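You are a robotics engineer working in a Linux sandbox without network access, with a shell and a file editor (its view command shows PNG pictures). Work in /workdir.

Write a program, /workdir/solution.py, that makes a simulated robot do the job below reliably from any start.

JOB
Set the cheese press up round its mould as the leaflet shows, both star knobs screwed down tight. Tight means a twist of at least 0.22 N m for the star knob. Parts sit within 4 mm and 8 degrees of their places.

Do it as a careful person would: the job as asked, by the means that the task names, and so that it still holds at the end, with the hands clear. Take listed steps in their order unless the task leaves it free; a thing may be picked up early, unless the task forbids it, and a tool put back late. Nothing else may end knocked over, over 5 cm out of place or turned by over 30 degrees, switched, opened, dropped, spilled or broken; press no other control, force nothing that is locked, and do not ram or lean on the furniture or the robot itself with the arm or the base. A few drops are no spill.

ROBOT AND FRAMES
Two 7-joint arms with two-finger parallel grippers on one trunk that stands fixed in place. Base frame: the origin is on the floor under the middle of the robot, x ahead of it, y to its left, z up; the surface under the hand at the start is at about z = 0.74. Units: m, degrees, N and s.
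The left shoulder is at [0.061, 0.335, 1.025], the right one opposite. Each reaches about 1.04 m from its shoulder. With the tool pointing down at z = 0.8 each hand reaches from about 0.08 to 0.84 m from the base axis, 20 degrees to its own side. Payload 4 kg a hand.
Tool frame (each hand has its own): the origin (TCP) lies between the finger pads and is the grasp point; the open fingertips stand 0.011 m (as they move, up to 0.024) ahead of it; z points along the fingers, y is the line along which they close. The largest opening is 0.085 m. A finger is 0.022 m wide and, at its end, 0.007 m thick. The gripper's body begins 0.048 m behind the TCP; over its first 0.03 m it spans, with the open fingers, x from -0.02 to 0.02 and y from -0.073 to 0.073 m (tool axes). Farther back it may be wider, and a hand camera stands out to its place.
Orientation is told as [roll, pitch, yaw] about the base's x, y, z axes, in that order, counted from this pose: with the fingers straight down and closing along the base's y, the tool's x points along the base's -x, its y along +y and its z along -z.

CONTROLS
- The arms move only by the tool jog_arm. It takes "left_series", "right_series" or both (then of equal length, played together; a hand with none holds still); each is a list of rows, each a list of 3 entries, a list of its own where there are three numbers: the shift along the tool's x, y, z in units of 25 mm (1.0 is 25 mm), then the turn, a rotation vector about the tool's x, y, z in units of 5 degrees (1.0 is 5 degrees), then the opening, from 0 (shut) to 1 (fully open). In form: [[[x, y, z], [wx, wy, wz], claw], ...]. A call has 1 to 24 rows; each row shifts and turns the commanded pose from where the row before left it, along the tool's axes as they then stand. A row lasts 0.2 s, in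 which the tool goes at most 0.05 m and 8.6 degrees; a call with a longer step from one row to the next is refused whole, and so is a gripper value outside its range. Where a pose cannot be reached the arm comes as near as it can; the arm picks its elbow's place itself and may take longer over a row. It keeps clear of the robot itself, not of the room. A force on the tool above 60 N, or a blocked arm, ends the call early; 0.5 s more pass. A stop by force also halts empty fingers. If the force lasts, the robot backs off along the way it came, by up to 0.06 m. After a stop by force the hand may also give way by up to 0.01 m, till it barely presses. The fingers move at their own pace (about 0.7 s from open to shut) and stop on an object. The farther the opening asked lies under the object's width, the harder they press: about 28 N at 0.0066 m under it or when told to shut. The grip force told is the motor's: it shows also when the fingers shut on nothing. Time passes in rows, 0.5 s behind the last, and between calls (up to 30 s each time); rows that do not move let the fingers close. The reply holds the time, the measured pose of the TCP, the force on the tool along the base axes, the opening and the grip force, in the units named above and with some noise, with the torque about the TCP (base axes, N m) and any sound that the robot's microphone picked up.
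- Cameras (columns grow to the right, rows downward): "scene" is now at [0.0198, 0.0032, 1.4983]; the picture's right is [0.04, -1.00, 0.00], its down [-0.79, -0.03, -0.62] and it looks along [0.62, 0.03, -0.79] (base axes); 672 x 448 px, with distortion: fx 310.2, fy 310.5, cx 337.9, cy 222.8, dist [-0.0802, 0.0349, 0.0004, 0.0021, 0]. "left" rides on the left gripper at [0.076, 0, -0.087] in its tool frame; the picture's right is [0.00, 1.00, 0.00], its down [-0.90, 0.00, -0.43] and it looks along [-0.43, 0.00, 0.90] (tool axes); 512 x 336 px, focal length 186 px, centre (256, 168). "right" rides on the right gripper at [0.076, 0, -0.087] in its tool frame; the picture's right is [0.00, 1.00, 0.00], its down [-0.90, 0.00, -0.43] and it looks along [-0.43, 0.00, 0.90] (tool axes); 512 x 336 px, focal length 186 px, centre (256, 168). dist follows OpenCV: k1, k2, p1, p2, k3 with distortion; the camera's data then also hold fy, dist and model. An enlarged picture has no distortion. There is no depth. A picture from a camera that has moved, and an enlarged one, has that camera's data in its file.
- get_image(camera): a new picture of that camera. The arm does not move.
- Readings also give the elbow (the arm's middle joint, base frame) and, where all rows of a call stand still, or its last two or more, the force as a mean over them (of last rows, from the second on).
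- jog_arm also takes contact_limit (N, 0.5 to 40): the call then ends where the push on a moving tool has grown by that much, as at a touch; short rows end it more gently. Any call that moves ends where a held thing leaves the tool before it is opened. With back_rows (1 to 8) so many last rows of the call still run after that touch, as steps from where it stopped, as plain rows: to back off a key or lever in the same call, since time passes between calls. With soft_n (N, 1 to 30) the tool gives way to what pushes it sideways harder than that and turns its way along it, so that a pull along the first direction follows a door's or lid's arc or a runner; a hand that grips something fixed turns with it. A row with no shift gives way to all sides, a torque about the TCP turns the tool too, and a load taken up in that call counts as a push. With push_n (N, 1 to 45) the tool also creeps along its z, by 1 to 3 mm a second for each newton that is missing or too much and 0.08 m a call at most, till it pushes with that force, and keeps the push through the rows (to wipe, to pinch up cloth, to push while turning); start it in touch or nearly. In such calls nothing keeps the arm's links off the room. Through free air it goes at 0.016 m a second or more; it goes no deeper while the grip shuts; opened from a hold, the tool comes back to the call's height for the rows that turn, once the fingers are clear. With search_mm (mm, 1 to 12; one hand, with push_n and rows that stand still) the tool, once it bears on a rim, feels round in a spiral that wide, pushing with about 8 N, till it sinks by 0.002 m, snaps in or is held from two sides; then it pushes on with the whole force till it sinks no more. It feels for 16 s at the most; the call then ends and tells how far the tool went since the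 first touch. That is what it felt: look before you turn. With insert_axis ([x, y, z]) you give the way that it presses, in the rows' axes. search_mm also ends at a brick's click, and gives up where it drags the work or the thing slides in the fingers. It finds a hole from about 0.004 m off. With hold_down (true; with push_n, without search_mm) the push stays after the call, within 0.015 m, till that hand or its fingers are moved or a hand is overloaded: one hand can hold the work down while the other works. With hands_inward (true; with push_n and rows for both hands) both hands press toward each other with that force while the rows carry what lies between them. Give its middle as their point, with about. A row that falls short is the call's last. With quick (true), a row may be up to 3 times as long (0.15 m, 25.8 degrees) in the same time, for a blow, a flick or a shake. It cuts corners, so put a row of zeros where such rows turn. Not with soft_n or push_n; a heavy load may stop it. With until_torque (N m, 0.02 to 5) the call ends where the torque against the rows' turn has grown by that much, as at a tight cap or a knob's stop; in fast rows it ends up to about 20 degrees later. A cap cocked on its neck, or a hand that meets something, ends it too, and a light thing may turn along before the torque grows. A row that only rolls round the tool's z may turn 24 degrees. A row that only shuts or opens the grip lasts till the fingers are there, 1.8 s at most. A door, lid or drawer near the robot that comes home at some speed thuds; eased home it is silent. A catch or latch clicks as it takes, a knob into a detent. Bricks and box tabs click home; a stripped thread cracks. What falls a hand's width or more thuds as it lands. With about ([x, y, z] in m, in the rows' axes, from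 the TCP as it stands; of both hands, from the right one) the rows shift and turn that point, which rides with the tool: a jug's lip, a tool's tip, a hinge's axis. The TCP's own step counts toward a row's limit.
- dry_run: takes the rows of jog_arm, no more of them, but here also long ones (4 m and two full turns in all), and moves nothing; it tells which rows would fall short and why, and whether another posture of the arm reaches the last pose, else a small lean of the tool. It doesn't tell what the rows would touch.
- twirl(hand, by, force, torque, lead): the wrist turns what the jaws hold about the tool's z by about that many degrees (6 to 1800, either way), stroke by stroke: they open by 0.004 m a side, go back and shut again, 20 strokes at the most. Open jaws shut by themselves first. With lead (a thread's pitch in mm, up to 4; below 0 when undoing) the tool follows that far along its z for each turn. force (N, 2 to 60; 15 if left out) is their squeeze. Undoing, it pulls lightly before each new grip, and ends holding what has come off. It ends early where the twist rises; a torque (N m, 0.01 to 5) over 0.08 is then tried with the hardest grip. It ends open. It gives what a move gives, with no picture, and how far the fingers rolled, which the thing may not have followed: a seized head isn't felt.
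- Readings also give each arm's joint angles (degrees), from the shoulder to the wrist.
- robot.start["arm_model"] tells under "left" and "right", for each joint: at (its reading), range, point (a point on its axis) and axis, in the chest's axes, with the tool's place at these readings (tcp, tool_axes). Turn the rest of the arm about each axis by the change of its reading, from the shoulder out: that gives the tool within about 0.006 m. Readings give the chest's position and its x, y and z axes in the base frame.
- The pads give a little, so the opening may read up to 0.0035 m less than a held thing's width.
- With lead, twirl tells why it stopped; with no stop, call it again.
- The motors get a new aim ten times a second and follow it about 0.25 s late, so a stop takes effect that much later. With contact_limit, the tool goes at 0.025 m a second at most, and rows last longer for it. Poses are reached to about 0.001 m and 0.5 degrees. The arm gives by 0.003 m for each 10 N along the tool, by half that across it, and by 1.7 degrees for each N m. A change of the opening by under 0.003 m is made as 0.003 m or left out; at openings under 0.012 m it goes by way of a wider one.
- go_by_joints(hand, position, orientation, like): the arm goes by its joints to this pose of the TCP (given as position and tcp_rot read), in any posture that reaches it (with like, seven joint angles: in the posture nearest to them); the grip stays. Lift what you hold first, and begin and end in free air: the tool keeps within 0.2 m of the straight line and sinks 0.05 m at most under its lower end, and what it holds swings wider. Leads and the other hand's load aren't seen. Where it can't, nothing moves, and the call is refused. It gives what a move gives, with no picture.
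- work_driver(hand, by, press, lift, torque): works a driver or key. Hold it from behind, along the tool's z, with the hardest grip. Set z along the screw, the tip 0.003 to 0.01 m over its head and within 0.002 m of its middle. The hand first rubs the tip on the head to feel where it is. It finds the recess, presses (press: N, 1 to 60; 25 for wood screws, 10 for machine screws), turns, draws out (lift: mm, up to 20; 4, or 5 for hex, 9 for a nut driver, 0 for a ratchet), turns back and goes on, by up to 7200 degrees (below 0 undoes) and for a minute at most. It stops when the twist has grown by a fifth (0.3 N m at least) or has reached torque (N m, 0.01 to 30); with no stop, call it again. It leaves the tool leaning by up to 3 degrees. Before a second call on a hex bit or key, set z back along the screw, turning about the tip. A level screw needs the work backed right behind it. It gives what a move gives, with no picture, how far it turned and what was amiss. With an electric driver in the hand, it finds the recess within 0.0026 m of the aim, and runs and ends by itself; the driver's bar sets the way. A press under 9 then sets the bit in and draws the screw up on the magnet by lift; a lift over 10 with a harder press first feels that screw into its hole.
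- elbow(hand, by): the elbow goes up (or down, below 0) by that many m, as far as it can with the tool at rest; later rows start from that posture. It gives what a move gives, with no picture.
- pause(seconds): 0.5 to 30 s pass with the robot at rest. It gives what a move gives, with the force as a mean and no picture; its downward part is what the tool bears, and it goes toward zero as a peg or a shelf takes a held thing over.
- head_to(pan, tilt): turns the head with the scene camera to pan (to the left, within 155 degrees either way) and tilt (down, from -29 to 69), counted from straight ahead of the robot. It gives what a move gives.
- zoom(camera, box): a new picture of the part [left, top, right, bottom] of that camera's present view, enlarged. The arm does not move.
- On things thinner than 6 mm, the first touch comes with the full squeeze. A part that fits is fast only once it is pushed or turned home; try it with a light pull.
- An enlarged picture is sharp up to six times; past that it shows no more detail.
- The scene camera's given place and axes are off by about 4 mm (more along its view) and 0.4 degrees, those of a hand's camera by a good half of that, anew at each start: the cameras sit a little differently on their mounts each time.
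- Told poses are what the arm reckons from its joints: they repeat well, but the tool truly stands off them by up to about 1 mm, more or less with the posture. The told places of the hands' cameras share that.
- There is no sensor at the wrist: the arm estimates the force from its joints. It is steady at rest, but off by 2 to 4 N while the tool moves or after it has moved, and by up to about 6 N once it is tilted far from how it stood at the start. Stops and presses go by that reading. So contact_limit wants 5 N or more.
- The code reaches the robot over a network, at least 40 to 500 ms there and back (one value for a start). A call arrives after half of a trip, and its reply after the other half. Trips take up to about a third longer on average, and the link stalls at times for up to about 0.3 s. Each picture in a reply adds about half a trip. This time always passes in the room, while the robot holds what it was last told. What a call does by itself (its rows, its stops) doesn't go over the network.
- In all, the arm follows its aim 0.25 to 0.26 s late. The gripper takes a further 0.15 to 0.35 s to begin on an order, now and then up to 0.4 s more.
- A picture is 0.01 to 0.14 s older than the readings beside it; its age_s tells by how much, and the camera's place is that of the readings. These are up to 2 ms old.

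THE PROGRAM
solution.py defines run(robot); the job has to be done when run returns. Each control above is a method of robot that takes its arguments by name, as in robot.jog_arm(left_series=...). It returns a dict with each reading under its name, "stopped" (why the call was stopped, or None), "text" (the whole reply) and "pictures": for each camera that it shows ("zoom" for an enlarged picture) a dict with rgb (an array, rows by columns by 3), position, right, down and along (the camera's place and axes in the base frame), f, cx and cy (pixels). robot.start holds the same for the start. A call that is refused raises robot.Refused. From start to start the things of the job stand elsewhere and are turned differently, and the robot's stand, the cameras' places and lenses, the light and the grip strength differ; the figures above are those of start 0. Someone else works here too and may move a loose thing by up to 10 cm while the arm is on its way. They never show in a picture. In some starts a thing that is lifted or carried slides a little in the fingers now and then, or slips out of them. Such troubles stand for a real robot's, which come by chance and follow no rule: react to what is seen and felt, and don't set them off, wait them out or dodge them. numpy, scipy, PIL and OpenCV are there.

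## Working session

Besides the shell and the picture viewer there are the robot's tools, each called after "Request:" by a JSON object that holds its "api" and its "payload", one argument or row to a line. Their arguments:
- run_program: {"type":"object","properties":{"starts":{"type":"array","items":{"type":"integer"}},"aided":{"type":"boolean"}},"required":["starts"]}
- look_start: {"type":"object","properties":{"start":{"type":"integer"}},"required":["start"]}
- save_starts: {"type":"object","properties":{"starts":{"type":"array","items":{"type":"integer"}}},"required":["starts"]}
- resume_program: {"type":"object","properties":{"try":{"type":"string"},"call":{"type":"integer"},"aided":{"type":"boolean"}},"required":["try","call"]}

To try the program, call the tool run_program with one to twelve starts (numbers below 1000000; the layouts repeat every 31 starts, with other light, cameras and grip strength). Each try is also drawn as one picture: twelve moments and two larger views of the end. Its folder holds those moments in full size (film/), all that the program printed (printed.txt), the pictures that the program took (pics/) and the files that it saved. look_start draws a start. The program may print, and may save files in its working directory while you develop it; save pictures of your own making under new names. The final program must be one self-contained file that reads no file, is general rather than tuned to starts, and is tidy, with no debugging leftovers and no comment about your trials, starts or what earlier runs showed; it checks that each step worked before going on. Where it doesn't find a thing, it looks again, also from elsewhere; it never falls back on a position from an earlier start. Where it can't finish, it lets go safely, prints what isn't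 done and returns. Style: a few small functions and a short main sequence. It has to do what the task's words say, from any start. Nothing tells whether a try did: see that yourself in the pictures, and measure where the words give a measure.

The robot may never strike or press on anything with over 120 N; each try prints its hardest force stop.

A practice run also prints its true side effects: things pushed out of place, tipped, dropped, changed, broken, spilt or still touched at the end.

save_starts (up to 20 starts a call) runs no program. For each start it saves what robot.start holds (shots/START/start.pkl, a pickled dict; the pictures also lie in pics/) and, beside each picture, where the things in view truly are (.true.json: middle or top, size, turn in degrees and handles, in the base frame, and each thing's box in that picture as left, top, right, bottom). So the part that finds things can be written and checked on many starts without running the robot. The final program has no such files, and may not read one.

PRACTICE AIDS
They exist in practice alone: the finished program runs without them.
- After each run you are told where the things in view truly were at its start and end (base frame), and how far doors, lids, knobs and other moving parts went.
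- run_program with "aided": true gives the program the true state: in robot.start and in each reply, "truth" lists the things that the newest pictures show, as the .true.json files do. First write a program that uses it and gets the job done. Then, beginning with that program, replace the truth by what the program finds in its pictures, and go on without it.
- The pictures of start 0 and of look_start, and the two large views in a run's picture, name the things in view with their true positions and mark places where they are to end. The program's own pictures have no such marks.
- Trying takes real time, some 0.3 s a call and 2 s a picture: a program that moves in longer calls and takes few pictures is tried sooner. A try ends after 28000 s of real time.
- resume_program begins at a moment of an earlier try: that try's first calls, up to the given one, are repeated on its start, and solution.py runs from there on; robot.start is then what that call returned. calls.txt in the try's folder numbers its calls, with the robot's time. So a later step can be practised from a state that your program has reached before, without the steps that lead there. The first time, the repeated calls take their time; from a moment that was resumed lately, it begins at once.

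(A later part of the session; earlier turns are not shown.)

```bash
cd /workdir; ls dev; wc -l dev/*.py; cat dev/build.sh; cat dev/st.sh; ls runs
```

```text
a_geom.py
b_view.py
build.sh
c_fit.py
cal006.pkl
d_parts.py
e1.py
e2.py
e3.py
e_arm.py
f_plan.py
fitdims.py
g_find.py
h_job.py
lib0.py
meas.py
mont.py
s.py
st.sh
state.py
t.py
u.py
vm.py
x1.py
x2.py
x3.py
x4.py
y_aided.py
z_dev.py
  150 dev/a_geom.py
   90 dev/b_view.py
   91 dev/c_fit.py
  119 dev/d_parts.py
   24 dev/e1.py
   31 dev/e2.py
   31 dev/e3.py
  168 dev/e_arm.py
  125 dev/f_plan.py
   35 dev/fitdims.py
   75 dev/g_find.py
  229 dev/h_job.py
   53 dev/lib0.py
   36 dev/meas.py
   12 dev/mont.py
    5 dev/s.py
    2 dev/state.py
    6 dev/t.py
   22 dev/u.py
   12 dev/vm.py
   23 dev/x1.py
   17 dev/x2.py
   35 dev/x3.py
   11 dev/x4.py
   57 dev/y_aided.py
   36 dev/z_dev.py
 1495 total
#!/bin/bash
# usage: build.sh extra files...
cd /workdir/dev
cat a_geom.py b_view.py c_fit.py d_parts.py e_arm.py f_plan.py $(ls g_*.py 2>/dev/null) h_job.py z_dev.py "$@" > ../solution.py
#!/bin/bash
# st.sh run line : write dev/state.py with that saved state
f=$(ls -d /workdir/runs/$1*|head -1)/states.txt
echo "STATE = $(sed -n ${2}p $f)" > /workdir/dev/state.py
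python3 -c "exec(open('/workdir/dev/state.py').read()); print('$f',STATE.get('tag'),'call',STATE.get('call'),'sim',STATE['sim'])"
001_start0
003_start0
004_start0
005_start0
006_start0
006_start10
007_start10
008_start10
009_start10
010_start10
011_start10
012_start10
013_start10
013_start41
014_start10
015_start10
015_start41
016_start0
016_start1
016_start11
016_start2
016_start3
016_start4
016_start5
016_start6
016_start7
016_start8
016_start9
```

```bash
cd /workdir/dev; cat a_geom.py b_view.py c_fit.py
```

```text
"""Assembles the cheese press. Lengths are in mm, angles in degrees, poses are 4x4 matrices."""
from copy import copy
from dataclasses import dataclass
from functools import cache
from itertools import product

import cv2
import numpy as np
from scipy.spatial.transform import Rotation

X, Y, Z = np.eye(3)


# ---------------------------------------------------------------- poses

def unit(v):
    return v / np.maximum(np.linalg.norm(v, axis=-1, keepdims=True), 1e-9)


def frame(at=(0, 0, 0), axes=np.eye(3)):
    pose = np.eye(4)
    pose[:3, :3], pose[:3, 3] = axes, at
    return pose


def turn(vector):
    return frame(axes=Rotation.from_rotvec(vector, degrees=True).as_matrix())


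def turn_of(pose):
    return Rotation.from_matrix(pose[:3, :3]).as_rotvec(degrees=True)


def inv(pose):
    return frame(-pose[:3, 3] @ pose[:3, :3], pose[:3, :3].T)


def apply(pose, points):
    return np.asarray(points, float) @ pose[:3, :3].T + pose[:3, 3]


def nudged(pose, shift=(0, 0, 0), vector=(0, 0, 0)):
    """The pose shifted, and turned about its own origin, along the outer axes."""
    return frame(pose[:3, 3] + shift, turn(vector)[:3, :3] @ pose[:3, :3])


def raised(pose, height):
    return frame(pose[:3, 3] + height * Z, pose[:3, :3])


def difference(pose, other):
    """The shift and the turn that lead from the other pose to this one."""
    return np.r_[pose[:3, 3] - other[:3, 3], turn_of(pose @ inv(other))]


def angle(a, b):
    return np.degrees(np.arccos(np.clip(unit(a) @ unit(b), -1, 1)))


def heading(v):
    return np.degrees(np.arctan2(v[1], v[0]))


# ---------------------------------------------------------------- shapes

@dataclass
class Shape:
    """Edges are rows of (point, tangent, radius): with a radius, the outline of a round bar."""
    edges: np.ndarray
    distance: callable

    def __add__(self, other):
        return Shape(np.vstack([self.edges, other.edges]),
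                     lambda p: np.minimum(self.distance(p), other.distance(p)))

    def placed(self, pose):
        edges = np.c_[apply(pose, self.edges[:, :3]), self.edges[:, 3:6] @ pose[:3, :3].T, self.edges[:, 6]]
        back = inv(pose)
        return Shape(edges, lambda p: self.distance(apply(back, p)))


def path(points, radius=0):
    middles, tangents = (points[1:] + points[:-1]) / 2, unit(np.diff(points, axis=0))
    return np.vstack([np.c_[middles, tangents, np.full(len(middles), r)] for r in {radius, -radius}])


def line(a, b, radius=0, step=3):
    return path(np.linspace(a, b, 2 + int(np.linalg.norm(np.subtract(a, b)) / step)), radius)


def circle(radius, z, x=0, wave=lambda a: 1):
    a = np.radians(np.arange(-.5, 360))
    rows = path(np.c_[x + radius * wave(a) * np.cos(a), radius * wave(a) * np.sin(a), np.full(len(a), z)])
    return rows[::12 if radius < 7 else 6 if radius < 25 else 4]


def revolved(profile, wave=lambda a: 1):
    """A solid turned from a closed (radius, height) profile that runs outward along its underside first."""
    corners = np.array(profile, float)
    low = np.array([-4, corners[:, 1].min() - 4])
    high = corners.max(0) + 4
    mask = np.zeros(((high - low) * 8).astype(int)[::-1] + 1, np.uint8)
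    drawn = np.where([True, False] & (corners == 0), low, corners)
    cv2.fillPoly(mask, [np.round((drawn - low) * 8).astype(np.int32)], 1)
    table = (cv2.distanceTransform(1 - mask, cv2.DIST_L2, 5) - cv2.distanceTransform(mask, cv2.DIST_L2, 5)) / 8

    def distance(p):
        r, z = np.hypot(p[..., 0], p[..., 1]) / wave(np.arctan2(p[..., 1], p[..., 0])), p[..., 2]
        near_r, near_z = np.minimum(r, high[0] - .2), np.clip(z, low[1], high[1] - .2)
        inner = table[((near_z - low[1]) * 8 + .5).astype(int), ((near_r - low[0]) * 8 + .5).astype(int)]
        return inner + np.hypot(r - near_r, z - near_z)

    edges = [circle(r, z, wave=wave) for r, z in corners if r > 0]
    edges += [line((0, 0, z0), (0, 0, z1), r0, 1.5) for (r0, z0), (r1, z1) in zip(corners, corners[1:])
              if r0 == r1 and z1 > z0 + 4 and wave(0) == 1]
    return Shape(np.vstack(edges), distance)


def box(size, rounding=0):
    half = np.array(size) / 2
    corners = np.array(list(product((-1, 1), repeat=3))) * (half - rounding)
    edges = [line(a, b, rounding, 3 if np.abs(a - b).sum() < 40 else 6) for a, b in product(corners, corners)
             if (a != b).sum() == 1 and a.sum() < b.sum()]

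    def distance(p):
        out = np.abs(p) - half + rounding
        return np.linalg.norm(np.maximum(out, 0), axis=-1) + np.minimum(out.max(-1), 0) - rounding

    return Shape(np.vstack(edges), distance)


def block(low, high, rounding=0):
    return box(np.subtract(high, low), rounding).placed(frame(np.add(low, high) / 2))


def with_edges(shape, *edges):
    return Shape(np.vstack([shape.edges, *edges]), shape.distance)


def coil(radius, wire, turns, heights):
    """A spring whose wire is at the given heights after the given numbers of turns."""
    t = np.linspace(0, turns[-1], int(24 * turns[-1]) + 1)
    points = np.c_[radius * np.cos(2 * np.pi * t), radius * np.sin(2 * np.pi * t), np.interp(t, turns, heights)]

    def distance(p):
        laps = np.arctan2(p[..., 1], p[..., 0])[..., None] / (2 * np.pi) % 1 + np.arange(np.ceil(turns[-1]))
        gap = np.abs(np.interp(laps, turns, heights) - p[..., 2:]).min(-1)
        return np.hypot(np.hypot(p[..., 0], p[..., 1]) - radius, gap) - wire

    return Shape(path(points, wire), distance)


# ---------------------------------------------------------------- pictures

class View:
    """A picture with the pose of its camera, and whatever may stand in front of the things sought."""

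    def __init__(self, picture, pose, screens=()):
        self.rgb, self.pose, self.screens = picture["rgb"], pose, screens
        self.f, self.centre = picture["f"], np.array([picture["cx"], picture["cy"]]) - .5
        tone = cv2.GaussianBlur(np.sqrt(self.rgb.astype(np.float32) + 8), (0, 0), 1)
        self.slope = [cv2.Sobel(tone, -1, 1, 0) / 8, cv2.Sobel(tone, -1, 0, 1) / 8]
        self.lines = self.thin_lines()

    def thin_lines(self):
        """For each pixel on an edge, the cosine and sine of twice its direction, times its clearness."""
        gx, gy = self.slope
        both = np.dstack([(gx * gx - gy * gy).sum(2), 2 * (gx * gy).sum(2)])
        power = np.linalg.norm(both, axis=2)
        way = np.arctan2(both[..., 1], both[..., 0]) / 2
        step = np.dstack([np.cos(way), np.sin(way)])
        grid = np.dstack(np.meshgrid(np.arange(power.shape[1]), np.arange(power.shape[0])))
        ridge = (power >= sample(power, grid + step)) & (power > sample(power, grid - step))
        floor = .02 + 6 * np.percentile(power, 35)
        return (both * (ridge / (power + floor))[..., None]).astype(np.float32)

    def past(self, others, part):
        """The same view, knowing that the other parts may hide this one."""
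        sight = np.linspace(part.middle, self.pose[:3, 3], 30)
        view = copy(self)
        view.screens = [*self.screens, *(o for o in others if o.distance(sight).min() < part.radius)]
        return view

    def project(self, points, shifts=None):
        """The points' pixels; with shifts, a row of them for each shift."""
        q = np.moveaxis(apply(inv(self.pose), points), -1, 0)
        if shifts is not None:
            q = q[:, None].astype(np.float32) + (shifts @ self.pose[:3, :3]).T[..., None].astype(np.float32)
        depth = np.maximum(q[2], 1) / self.f
        return np.stack([q[0] / depth + float(self.centre[0]), q[1] / depth + float(self.centre[1])], -1)

    def scale(self, point):
        """Pixels for each mm at that point."""
        return self.f / apply(inv(self.pose), point)[2]

    def on_level(self, pixels, z):
        rays = np.insert((np.asarray(pixels) - self.centre) / self.f, 2, 1, axis=-1) @ self.pose[:3, :3].T
        return self.pose[:3, 3] + rays * (z - self.pose[2, 3]) / rays[..., 2:]

    def outline(self, shape, pose):
        """The shape's edge points that show in this picture, with their pixels and their normals there."""
        eye = apply(inv(pose), self.pose[:3, 3])
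        points, tangents, radii = shape.edges[:, :3], shape.edges[:, 3:6], shape.edges[:, 6:]
        sight = eye - points
        side = unit(np.cross(tangents, sight))
        toward = np.cross(side, tangents)
        share = radii / np.maximum((toward * sight).sum(1, keepdims=True), 1.01 * np.abs(radii) + 1e-9)
        points = points + radii * (side * np.sqrt(1 - share ** 2) + toward * share)
        pixels = self.project(apply(pose, points))
        keep = ((pixels > 3) & (pixels < np.array(self.rgb.shape[1::-1]) - 4)).all(1)
        points, tangents, pixels = points[keep], tangents[keep], pixels[keep]
        rays = points[:, None] + unit(eye - points)[:, None] * np.geomspace(1, 110, 34)[:, None]
        keep = shape.distance(rays).min(1, initial=9) > -.25
        for screen in self.screens:
            keep[keep] = screen.distance(apply(pose, rays[keep])).min(1, initial=9) > .3
        points, pixels = points[keep], pixels[keep]
        along = unit(self.project(apply(pose, points + .1 * tangents[keep])) - pixels)
        return apply(pose, points), pixels, along[:, ::-1] * (1, -1)

    def nearest_edges(self, pixels, normals, reach):
        """How far along each normal the best edge lies, and how clear it is."""
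        steps = np.arange(-np.ceil(reach) - 1, np.ceil(reach) + 2)
        spots = pixels[:, None] + normals[:, None] * steps[:, None]
        along = normals[:, None, ::-1] * (1, -1)
        gx, gy = (sum(sample(g, spots + k * along) for k in (-2, 0, 2)) / 3 for g in self.slope)
        nx, ny = normals[:, None, :1], normals[:, None, 1:]
        across = np.linalg.norm(gx * nx + gy * ny, axis=2)
        slanted = np.linalg.norm(gx * ny - gy * nx, axis=2)[:, 1:-1]
        before, here, after = across[:, :-2], across[:, 1:-1], across[:, 2:]
        peak = (here >= before) & (here > after) & (here > 2 * slanted)
        offset = steps[1:-1] + np.where(peak, (before - after) / np.minimum(before - 2 * here + after, -1e-9) / 2, 0)
        clear = peak * here ** 2 / (here ** 2 + .15 ** 2)
        best = np.arange(len(pixels)), (clear * np.exp(-(offset / reach) ** 2)).argmax(1)
        return offset[best], clear[best]


def sample(image, spots):
    """The image's values at rows of pixels."""
    return np.concatenate([cv2.remap(image, some.astype(np.float32), None, cv2.INTER_LINEAR)
                           for some in np.split(spots, range(30000, len(spots), 30000))])


# ---------------------------------------------------------------- fitting shapes to pictures

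def edge_equations(shape, pose, view, reach):
    """Weighted rows that tie a shift and a turn of the pose to the edges seen within reach mm."""
    points, pixels, normals = view.outline(shape, pose)
    if len(points) == 0:
        return np.zeros((0, 6)), np.zeros(0)
    reach = max(reach * view.scale(points.mean(0)), 1.5)
    offset, clear = view.nearest_edges(pixels, normals, reach)
    depth = apply(inv(view.pose), points)[:, 2:]
    pull = np.c_[normals * view.f, -(normals * (pixels - view.centre)).sum(1)] / depth @ view.pose[:3, :3].T
    rows = np.c_[pull, np.radians(np.cross(points - pose[:3, 3], pull))]
    weight = np.sqrt(clear) / (1 + (2.5 * offset / reach) ** 2) / (reach / 1.5)
    return rows * weight[:, None], offset * weight


def refine(shape, pose, views, stiffness, reaches):
    """Pull the pose onto the edges; the 6x6 stiffness holds it back toward where it began."""
    first = pose
    for reach in reaches:
        moved = difference(pose, first)
        rows, offsets = zip(*(edge_equations(shape, pose, view, reach) for view in views))
        step = np.linalg.lstsq(np.vstack([*rows, stiffness]), np.concatenate([*offsets, -stiffness @ moved]))[0]
        pose = nudged(pose, step[:3], step[3:])
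    return pose


def stiff(shifts, turns, axes=np.eye(3)):
    """Stiffness for the given spreads of shift and turn along the given axes."""
    spreads = np.r_[np.ones(3) * shifts, np.ones(3) * turns]
    return np.kron(np.eye(2), axes.T) / spreads[:, None]


def agreement(shape, pose, views):
    """The share of the shape's visible edges that the pictures show."""
    hits = [np.zeros(8)]
    for view in views:
        points, pixels, normals = view.outline(shape, pose)
        if len(points):
            slack = max(.3 * view.scale(points.mean(0)), 1)
            offset, clear = view.nearest_edges(pixels, normals, slack)
            hits.append(clear * np.exp(-(offset / slack) ** 2))
    return np.concatenate(hits).mean()


def matches(shape, guesses, views, shifts, blur):
    """How well the shape meets the pictures' edges, for each guessed pose moved by each shift."""
    totals, counts = np.zeros((len(guesses), len(shifts))), np.full((len(guesses), 1), 8)
    for view in views:
        shrink = min(1, 1.2 / (blur * view.scale(guesses[0][:3, 3])))
        lines = cv2.resize(view.lines, None, fx=shrink, fy=shrink, interpolation=cv2.INTER_AREA)
        lines = cv2.GaussianBlur(lines, (0, 0), 1.2) / shrink
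        for i, pose in enumerate(guesses):
            points, _, normals = view.outline(shape, pose)
            if len(points):
                some = slice(None, None, 1 + len(points) // 140)
                spots = (view.project(points[some], shifts) + .5) * shrink - .5
                nx, ny = normals[some].T.astype(np.float32)
                found = sample(lines, spots)
                match = found[..., 0] * (nx * nx - ny * ny) + found[..., 1] * (2 * nx * ny)
                totals[i] += np.clip(match, -.1, .3).mean(1) * len(points)
                counts[i] += len(points)
    return totals / counts


def peaks(values, places, apart, count):
    """The indices of the highest values whose places lie so far apart."""
    values = values.copy()
    for _ in range(count):
        best = values.argmax()
        if values[best] > -np.inf:
            yield best
        values[np.linalg.norm(places - places[best], axis=1) < apart] = -np.inf


def grid(reach, step, axes=np.eye(3)):
    steps = [np.arange(-(r // step), r // step + 1) * step for r in reach]
    return np.stack(np.meshgrid(*steps), -1).reshape(-1, 3) @ axes.T


def locate(shape, guesses, views, shifts, stiffness, blur=1.2, tries=6):
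    """The pose near one of the guesses that suits the pictures best, and its agreement."""
    found = [(values[i], nudged(pose, shifts[i]))
             for pose, values in zip(guesses, matches(shape, guesses, views, shifts, blur))
             for i in peaks(values, shifts, 3 * blur, 3)]
    reaches = np.geomspace(2 * max(blur, 1.2), .3, 7)
    poses = [refine(shape, pose, views, stiffness, reaches) for _, pose in sorted(found, key=lambda f: -f[0])[:tries]]
    best = refine(shape, max(poses, key=lambda pose: agreement(shape, pose, views)), views, stiffness, reaches[2:])
    return best, agreement(shape, best, views)
```

```bash
cd /workdir/dev; cat d_parts.py e_arm.py f_plan.py
```

```text
# ---------------------------------------------------------------- the parts

TABLE, BOARD, ROD_X, ROD_TOP = 740, 750, 82.3, 168

# Redness, blueness, brightness and busyness against the board's grey, in the order of finding.
TONES = {"base": (.19, -.35, .2, .02), "mould": (.04, -.09, .33, .03), "follower": (-.37, .32, -.3, .04),
         "tray": (.01, -.02, -.17, .01), "dark bar": (.29, -.22, -.6, .12), "pale bar": (.19, -.34, 0, .12),
         "pusher block": (.37, -.34, -.78, .06), "pin": (.8, -.02, -.9, .18), "knob": (.08, -.18, -.6, .17),
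         "spring cup": (.03, -.02, -.94, .18), "spring": (.03, -.03, -.22, .23)}


@dataclass(eq=False)
class Part:
    """Grips are (cost, pose of the fingertips in the part); the part fits the same every spin degrees."""
    name: str
    shape: Shape
    width: float = 0
    grips: list = ()
    spin: int = 15
    pose: np.ndarray = None

    def __post_init__(self):
        points = self.shape.edges[:, :3]
        self.height = points[:, 2].max()
        self.radius = np.linalg.norm(points - self.height / 2 * Z, axis=1).max() + 2

    @property
    def middle(self):
        return apply(self.pose, self.height / 2 * Z)

    def distance(self, points):
        return self.shape.distance(apply(inv(self.pose), points))


def pinches(low, shifts=(0,), leans=(0, 12, -12, 22, -22, 33, -33, 45, -45)):
    """Grips from above, leaning about the closing line, with the pads' lowest corner at the given height."""
    grips = []
    for lean, shift in product(leans, shifts):
        side = np.sign(lean) or 1
        corner = frame((side * (11 * (1 - abs(lean) / 45) + shift), 0, low)) @ turn(lean * Y) @ turn(180 * X)
        grips.append((abs(lean) / 15 + abs(shift) / 12, corner @ frame((-side * 11, 0, 0))))
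    return grips


def star(depth):
    return lambda a: 1 - depth * (1 - np.cos(6 * a)) / 2


def make_base():
    rod = revolved([(0, 26), (3.85, 26), (3.85, 166.7), (3, ROD_TOP), (0, ROD_TOP)])
    ring = revolved([(46.5, 20), (50, 20), (50, 25), (48, 25), (46.5, 23.5)])
    plate = block((-105, -62, 0), (105, 62, 20), 2.3)
    return Part("base", plate + ring + rod.placed(frame(ROD_X * X)) + rod.placed(frame(-ROD_X * X)), spin=180)


def make_tray():
    shape = revolved([(0, 0), (44.6, 0), (52, 20), (49.3, 20), (42.4, 4.7), (38.4, 4.7), (38.4, 8.5),
                      (36.8, 8.5), (35.5, 4.7), (0, 4.7)])
    wall = frame((0, 46.4, 9.5)) @ turn(-22 * X)
    grips = [(cost, wall @ grip) for cost, grip in pinches(0, leans=(0, 12, -12, 22, -22))]
    return Part("tray", shape, 3.5, grips)


def make_mould():
    return Part("mould", revolved([(0, 0), (35, 0), (35, 50), (32.45, 50), (32.45, 29.3), (0, 29.3)]), 70, pinches(27))


def make_follower():
    shape = revolved([(0, 0), (30, 0), (31, 1), (31, 7), (30, 8), (10, 8), (10, 30.6), (8.6, 32), (0, 32)])
    return Part("follower", shape, 20, pinches(15))


def make_pusher():
    shape = revolved([(0, 0), (19.4, 0), (20, .6), (20, 33.4), (19.4, 34), (0, 34)])
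    return Part("pusher block", shape, 40, pinches(16))


def make_bar(name, height, middle):
    holes = [circle(r, z, x) for x, r in ((-ROD_X, 4.78), (0, middle), (ROD_X, 4.78)) for z in (0, height)]
    shape = with_edges(block((-102, -14, 0), (102, 14, height)), *holes)
    return Part(name, shape, 28, pinches(2, (0, 20, -20, 40, -40)), 180)


def make_cup():
    shape = revolved([(4.6, 0), (13.7, 0), (14, .3), (14, 10), (12.5, 10), (11.55, 9), (11.55, 4), (5.4, 4), (4.6, 3.1)])
    return Part("spring cup", shape, 28, pinches(1.7))


def make_spring():
    return Part("spring", coil(8.83, 2.05, [0, 1, 5, 6], [2.45, 3.2, 26.8, 27.7]), 21.8, pinches(9, (0, 7)))


def make_pin():
    shape = revolved([(0, 0), (2.9, 0), (3.8, .9), (3.8, 63.1), (2.9, 64), (0, 64)])
    bands = [circle(3.8, z + side) for z in (46, 51, 56) for side in (-.8, .8)]
    return Part("pin", with_edges(shape, *bands), 7.6, pinches(42, (0, 12.5)))


def make_knob():
    grip = revolved([(4.28, 6.4), (16.7, 6.4), (18.1, 7.8), (18.1, 17.6), (16.7, 19), (4.28, 19)], star(.145))
    grip.edges = grip.edges[np.hypot(*grip.edges[:, :2].T) > 6]
    hub = revolved([(4.28, 0), (9, 0), (9, 6.4), (4.28, 6.4)])
    return Part("knob", with_edges(grip + hub, circle(9.8, 19, wave=star(.18)), circle(4.28, 19)), 31.5, pinches(6), 60)


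def make_board():
    """The parts board with its rests, pegs and pin holder, and the table under it."""
    shape = block((-390, -150, 0), (390, 150, 10))
    for x, y in product((-55, 55), (62, 112)):
        shape += block((x - 3, y - 18, 10), (x + 3, y + 18, 18))
    for x, y, radius in ((-250, 20, 4), (250, 20, 4), (-190, 5, 10)):
        shape += revolved([(0, 10), (radius, 10), (radius, 24), (0, 24)]).placed(frame((x, y, 0)))
    return Part("board", shape + Shape(np.zeros((0, 7)), lambda p: p[..., 2]), spin=180)


def make_leaflet():
    return Part("leaflet", block((-210, -6, 0), (210, 6, 325)))


# ---------------------------------------------------------------- the arms

MOUNT = frame((76, 0, -87)) @ turn(-25.4 * Y) @ turn(90 * Z)
UPPER_ARM, FOREARM, WRIST, OPEN = 420.8, 314.4, 309.5, 85


def fingertip(width):
    """How far the fingertips stand ahead of the TCP at that opening."""
    return np.sqrt(57.5 ** 2 - (width / 2 - 5.7) ** 2) - 33


@cache
def pad():
    """A finger's end, with the middle of its inner tip edge at the origin."""
    a = np.radians(np.arange(0, 91, 15))
    arc = (6.15, -4.8) + 4.8 * np.c_[np.cos(a), np.sin(a)]
    edges = [line((6.15, 0, -4.8), (6.15, 6.65, -4.8), 4.8, .4), line((10.95, 1.55, -37.45), (10.95, 6.65, -37.45), 0, .4)]
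    for y in (0, 1.55, 6.65):
        edges.append(line((-6.15, y, 0), (6.15, y, 0), 0, 1))
        for side in (1, -1):
            edges += [path(np.c_[side * arc[:, 0], np.full(len(a), y), arc[:, 1]]),
                      line((side * 10.95, y, -37.45), (side * 10.95, y, -4.8), 0, 1.5)]
    slab, corners = block((-10.95, 0, -37.45), (10.95, 6.65, 0)), block((-10.95, -99, -99), (10.95, 99, 0), 4.8)
    return Shape(np.vstack(edges), lambda p: np.maximum(slab.distance(p), corners.distance(p)))


def pair(shape):
    return shape + shape.placed(frame(axes=np.diag([1., -1, 1])))


@cache
def fingers(width):
    finger = Shape(pad().edges[::3], pad().distance) + block((-9, 6.5, -38), (9, 13, -11)) + block((-20, 0, -58), (20, 33, -38))
    link = block((-21, 7, -90), (21, width / 2 + 36, min(fingertip(width) - 50, -33)))
    return pair(finger.placed(frame((0, width / 2, fingertip(width)))) + link) + block((-24, -10, -90), (24, 10, -57))


@cache
def gripper(width):
    """The whole hand, with some room to spare round its body and its camera."""
    body = block((-45, -50, -150), (45, 50, -76), 12) + block((-54, -54, -370), (54, 54, -130), 30)
    return fingers(width) + body + block((40, -30, -130), (108, 30, -70), 8)


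def camera_pose(picture):
    axes = Rotation.from_matrix(np.transpose([picture[key] for key in ("right", "down", "along")]))
    return frame(np.array(picture["position"]) * 1000, axes.as_matrix())


def zoom(robot, camera, lens, point, radius):
    """An enlarged picture round a point that is given in the camera's axes."""
    size = np.array(lens["rgb"].shape[1::-1])
    scale = lens["f"] / max(point[2], 1)
    half = size * np.clip(radius * scale / size[1], 1 / 12, 1 / 2)
    middle = np.clip(point[:2] * scale + (lens["cx"], lens["cy"]), half, size - half)
    return robot.zoom(camera=camera, box=np.r_[middle - half, middle + half].tolist())["pictures"]["zoom"]


def swing(pose):
    """The turn that leans the tool from pointing straight down."""
    return unit(np.cross(-Z, pose[:3, 2])) * angle(-Z, pose[:3, 2])


def hand_pose(position, lean, twist):
    return frame(position) @ turn(lean) @ turn(twist * Z) @ turn(180 * X)


class Trouble(Exception):
    """A step did not go as meant."""


class Arm:
    """The pose is where the tool is read to be, the aim where it was last sent."""

    def __init__(self, robot, name, side):
        self.robot, self.name, self.side = robot, name, side
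        self.shoulder = np.array([61, 335 * side, 1025])
        self.width, self.mount, self.load, self.hold = OPEN, MOUNT, None, None
        self.read(robot.start)
        self.lens = robot.start["pictures"][name]
        self.lens_offset = difference(camera_pose(self.lens), self.pose @ MOUNT)[:3]

    def read(self, reply):
        axes = Rotation.from_euler("xyz", reply[self.name + "_tcp_rot"], degrees=True).as_matrix()
        self.pose = self.aim = frame(np.array(reply[self.name + "_position"]) * 1000, axes) @ turn(180 * Y)
        self.opening = reply[self.name + "_opening"] * 1000
        self.force = np.array(reply[self.name + "_contact_force"])
        self.moment = np.array(reply[self.name + "_moment"])

    def call(self, control, **arguments):
        reply = getattr(self.robot, control)(**arguments)
        self.read(reply)
        dev_call(self, control, arguments, reply)  #DEV
        if self.load and self.opening < max(self.load.width - 5.5, 1.2):
            part, self.load = self.load, None
            raise Trouble(f"the {part.name} slipped out")
        return reply

    def strain(self, pose):
        """Near zero where the arm is at ease, infinite where it cannot go."""
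        wrist = apply(pose, -WRIST * Z) - self.shoulder
        span, along = np.linalg.norm(wrist), unit(wrist)
        if not 310 < span < 724:
            return np.inf
        share = (UPPER_ARM ** 2 - FOREARM ** 2 + span ** 2) / (2 * span)
        elbow = share * along + np.sqrt(UPPER_ARM ** 2 - share ** 2) * unit(Z - along * along[2])
        forearm = (wrist - elbow) @ pose[:3, :3]
        bend, roll, lean = angle(forearm, Z), abs(heading(forearm)), angle(pose[:3, 2], -Z)
        across = -self.side * (wrist[1] + self.shoulder[1])
        if not 15 < bend < 112 or roll > 155 or lean > 58 or across > 200:
            return np.inf
        excess = np.array([(span - 680) / 20, (380 - span) / 50, (bend - 100) / 8, (35 - bend) / 10,
                           (roll - 110) / 35, (lean - 20) / 25, across / 100])
        return (np.maximum(excess, 0) ** 2).sum()

    def twist(self, pose):
        """The camera's heading round the tool, counted so that it never passes the wrist's stop."""
        outward = heading(pose[:3, 3] - self.shoulder)
        return outward + (heading((turn(-swing(pose)) @ pose)[:3, 0]) - outward + 180) % 360 - 180

    def route(self, corners, step=30):
        """The poses, one for each row, on straight lines through the corners."""
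        poses = []
        for ends in zip(corners, corners[1:]):
            first, last = (np.r_[pose[:3, 3], swing(pose), self.twist(pose)] for pose in ends)
            shift, lean, twist = (np.linalg.norm(change) for change in np.split(last - first, [3, 6]))
            count = int(np.ceil(max(shift / step, (lean + twist) / 8)))
            poses += [hand_pose(v[:3], v[3:6], v[6]) for v in np.linspace(first, last, count + 1)[1:]]
        return poses

    def follow(self, poses, **options):
        """Play one row for each pose; true if nothing stopped the arm."""
        for some in (poses[i:i + 24] for i in range(0, len(poses), 24)):
            steps = [inv(a) @ b for a, b in zip([self.aim, *some], some)]
            rows = [[(step[:3, 3] / 25).tolist(), (turn_of(step) / 5).tolist(), self.width / OPEN] for step in steps]
            if self.call("jog_arm", **{self.name + "_series": rows}, **options)["stopped"]:
                return False
            error = difference(self.pose, some[-1])
            if np.linalg.norm(error) < 3.5:
                self.aim = nudged(some[-1], error[:3] / 6, error[3:] / 6)
            else: note("    OFF", error)  #DEV
        return True

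    def move(self, *corners, step=30, **options):
        return self.follow(self.route([self.aim, *corners], step) + [corners[-1]], **options)

    def grip(self, width):
        self.width = float(np.clip(width, 0, OPEN))
        self.follow([self.aim] * 4)

    def calibrate(self):
        """Find how the camera sits on its mount from the look of the open fingers; true if they were seen."""
        points = apply(inv(MOUNT), [(0, -45, -3), (0, 45, -3)])
        views = [View(zoom(self.robot, self.name, self.lens, point, 25), MOUNT) for point in points]
        pose, score = locate(pair(pad().placed(frame((0, 42.65, 10.95)))), [np.eye(4)], views, grid((8, 8, 8), 1), stiff(5, .1), 1)
        note("calibrated", self.name, score, difference(inv(pose) @ MOUNT, MOUNT))  #DEV
        self.mount = inv(pose) @ MOUNT
        return score > .55

    def look(self, point, radius):
        picture = zoom(self.robot, self.name, self.lens, apply(inv(self.pose @ self.mount), point), radius)
        tool = nudged(camera_pose(picture), -self.lens_offset) @ inv(MOUNT)
        view = View(picture, tool @ self.mount, [fingers(round(self.opening)).placed(tool)])
        view.tool = tool
        view.opening = self.opening  #DEV
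        return view


# ---------------------------------------------------------------- planning

def gaps(shape, pose, parts):
    """The room between the shape at that pose and each of the parts near it."""
    found = [99]
    for part in parts:
        into = inv(part.pose) @ pose
        if shape.distance(apply(inv(pose), part.middle)) < part.radius + 20:
            found.append(min(part.shape.distance(apply(into, shape.edges[::2, :3])).min(),
                             shape.distance(apply(inv(into), part.shape.edges[::2, :3])).min()))
    return np.array(found)


def crowding(width, pose, parts):
    room = gaps(gripper(width), pose, parts)
    return np.inf if room.min() < .6 else (np.maximum(1 - room / 10, 0) ** 2).sum() * 2


def backed_off(pose, distance):
    """The tool drawn back upward in the plane of its pads."""
    return nudged(pose, distance * unit(Z - pose[:3, 1] * pose[2, 1]))


def opened(part):
    return min(part.width + 13, OPEN)


def cheapest(options, extra, bound=np.inf):
    """The (cost, choice) with the lowest cost once the costly extra(choice) is added."""
    best = bound, None
    for cost, choice in sorted(options, key=lambda option: option[0]):
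        if cost >= best[0]:
            break
        best = min(best, (cost + extra(choice), choice), key=lambda option: option[0])
    return best


def best_spin(arm, part, pose, grip, rise, others, bound=np.inf):
    """The cheapest tool pose for this grip on the part at that pose, with room to rise."""
    def extra(tool):
        cost = max(crowding(width, tool, others) for width in (part.width, opened(part)))
        return cost if cost == np.inf else cost + max(crowding(opened(part), backed_off(tool, height), others)
                                                      for height in np.arange(20, rise, 20))

    tools = [pose @ turn(spin * Z) @ grip @ frame(-fingertip(part.width) * Z) for spin in range(0, 360, part.spin)]
    return cheapest([(arm.strain(tool) + arm.strain(raised(tool, rise)), tool) for tool in tools], extra, bound)


def plan_carry(arms, part, seat, rise, others):
    """The arm and the tool poses with which to take the part and to put it on its seat."""
    best = np.inf, None
    for (cost, grip), arm in product(sorted(part.grips, key=lambda g: g[0]), arms):
        cost += max(-arm.side * part.pose[1, 3], 0) / 100
        taking, take = best_spin(arm, part, part.pose, grip, 45, others, best[0] - cost)
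        if take is not None:
            putting, put = best_spin(arm, part, seat, grip, rise, others, best[0] - cost - taking)
            if put is not None:
                best = cost + taking + putting, (arm, take, put)
    note("plan", part.name, best[0], best[1] and (best[1][0].name, angle(best[1][1][:3, 2], -Z), best[1][0].twist(best[1][1]), best[1][0].twist(best[1][2])))  #DEV
    return best[1]


def within_reach(arm, pose):
    wrist = apply(pose, -WRIST * Z) - arm.shoulder
    return nudged(pose, -unit(wrist) * max(np.linalg.norm(wrist) - 723, 0))


def bulk(arm):
    shape = gripper(round(max(arm.width, arm.opening)))
    return shape + arm.load.shape.placed(arm.hold) if arm.load else shape


def rise_clear(arm, others):
    """Draw the hand and its load up out of whatever is round them."""
    height = next((h for h in range(0, 200, 10) if gaps(bulk(arm), raised(arm.aim, h), others).min() > 12), 200)
    if height:
        arm.move(within_reach(arm, raised(arm.aim, height)), step=10)


def travel(arm, goal, others):
    """Go to the goal over the lowest level that is clear of everything, and of any loose part that was moved."""
    shape, ends = bulk(arm), (arm.aim, goal)
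    wanted = min(20, *(gaps(shape, end, others).min() - 2 for end in ends))
    lowest = min(end[2, 3] for end in ends)
    if np.linalg.norm((goal - arm.aim)[:2, 3]) > 80:
        lowest = max(lowest, *(BOARD + 72 + end[2, 3] - apply(end, shape.edges[:, :3])[:, 2].min() for end in ends))
    best = -np.inf, None
    for level in np.arange(lowest, 1150, 25):
        corners = [arm.aim, *(raised(end, max(level - end[2, 3], 0)) for end in ends), goal]
        poses = [within_reach(arm, pose) for pose in arm.route(corners, 25)] + [goal]
        room = min(gaps(shape, pose, others).min() for pose in poses)
        best = max(best, (room, poses), key=lambda option: option[0])
        if room >= wanted:
            break
    if best[0] < wanted: note("    TIGHT travel", best[0], wanted)  #DEV
    if not arm.follow(best[1] + [goal] * 2):
        raise Trouble(f"the {arm.name} arm was stopped on its way")


def viewpoints(arm, part, others, count, apart):
    """Tool poses whose camera sees the part aslant, twisted so far apart from each other."""
    middle, twists = part.middle, []
    outward = unit((middle - arm.shoulder) * (1, 1, 0))
    poses = [hand_pose(middle, lean * np.cross(outward, Z), twist) @ frame(-(part.radius * .7 + back) * Z)
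             for lean, twist, back in product((0, 15, 30, 45), range(0, 360, 20), (55, 85, 130))]

    def sight(pose):
        return (pose @ MOUNT)[:3, 3] - middle

    def hindrance(pose):
        ray = middle + np.linspace(.15, 1, 30)[:, None] * sight(pose)
        if gaps(gripper(OPEN), pose, [part, *others]).min() < 18:
            return np.inf
        return sum(5 for other in others if other.distance(ray).min() < 8)

    for _ in range(count):
        options = [(arm.strain(pose) + abs(arm.twist(pose) - arm.twist(arm.pose)) / 200 + np.linalg.norm(sight(pose)) / 40
                    + angle(pose[:3, 2], -Z) / 50, pose) for pose in poses
                   if 19 < angle(sight(pose), Z) < 55 and all(abs(arm.twist(pose) - twist) > apart for twist in twists)]
        pose = cheapest(options, hindrance)[1]
        if pose is not None:
            twists.append(arm.twist(pose))
            yield pose
```

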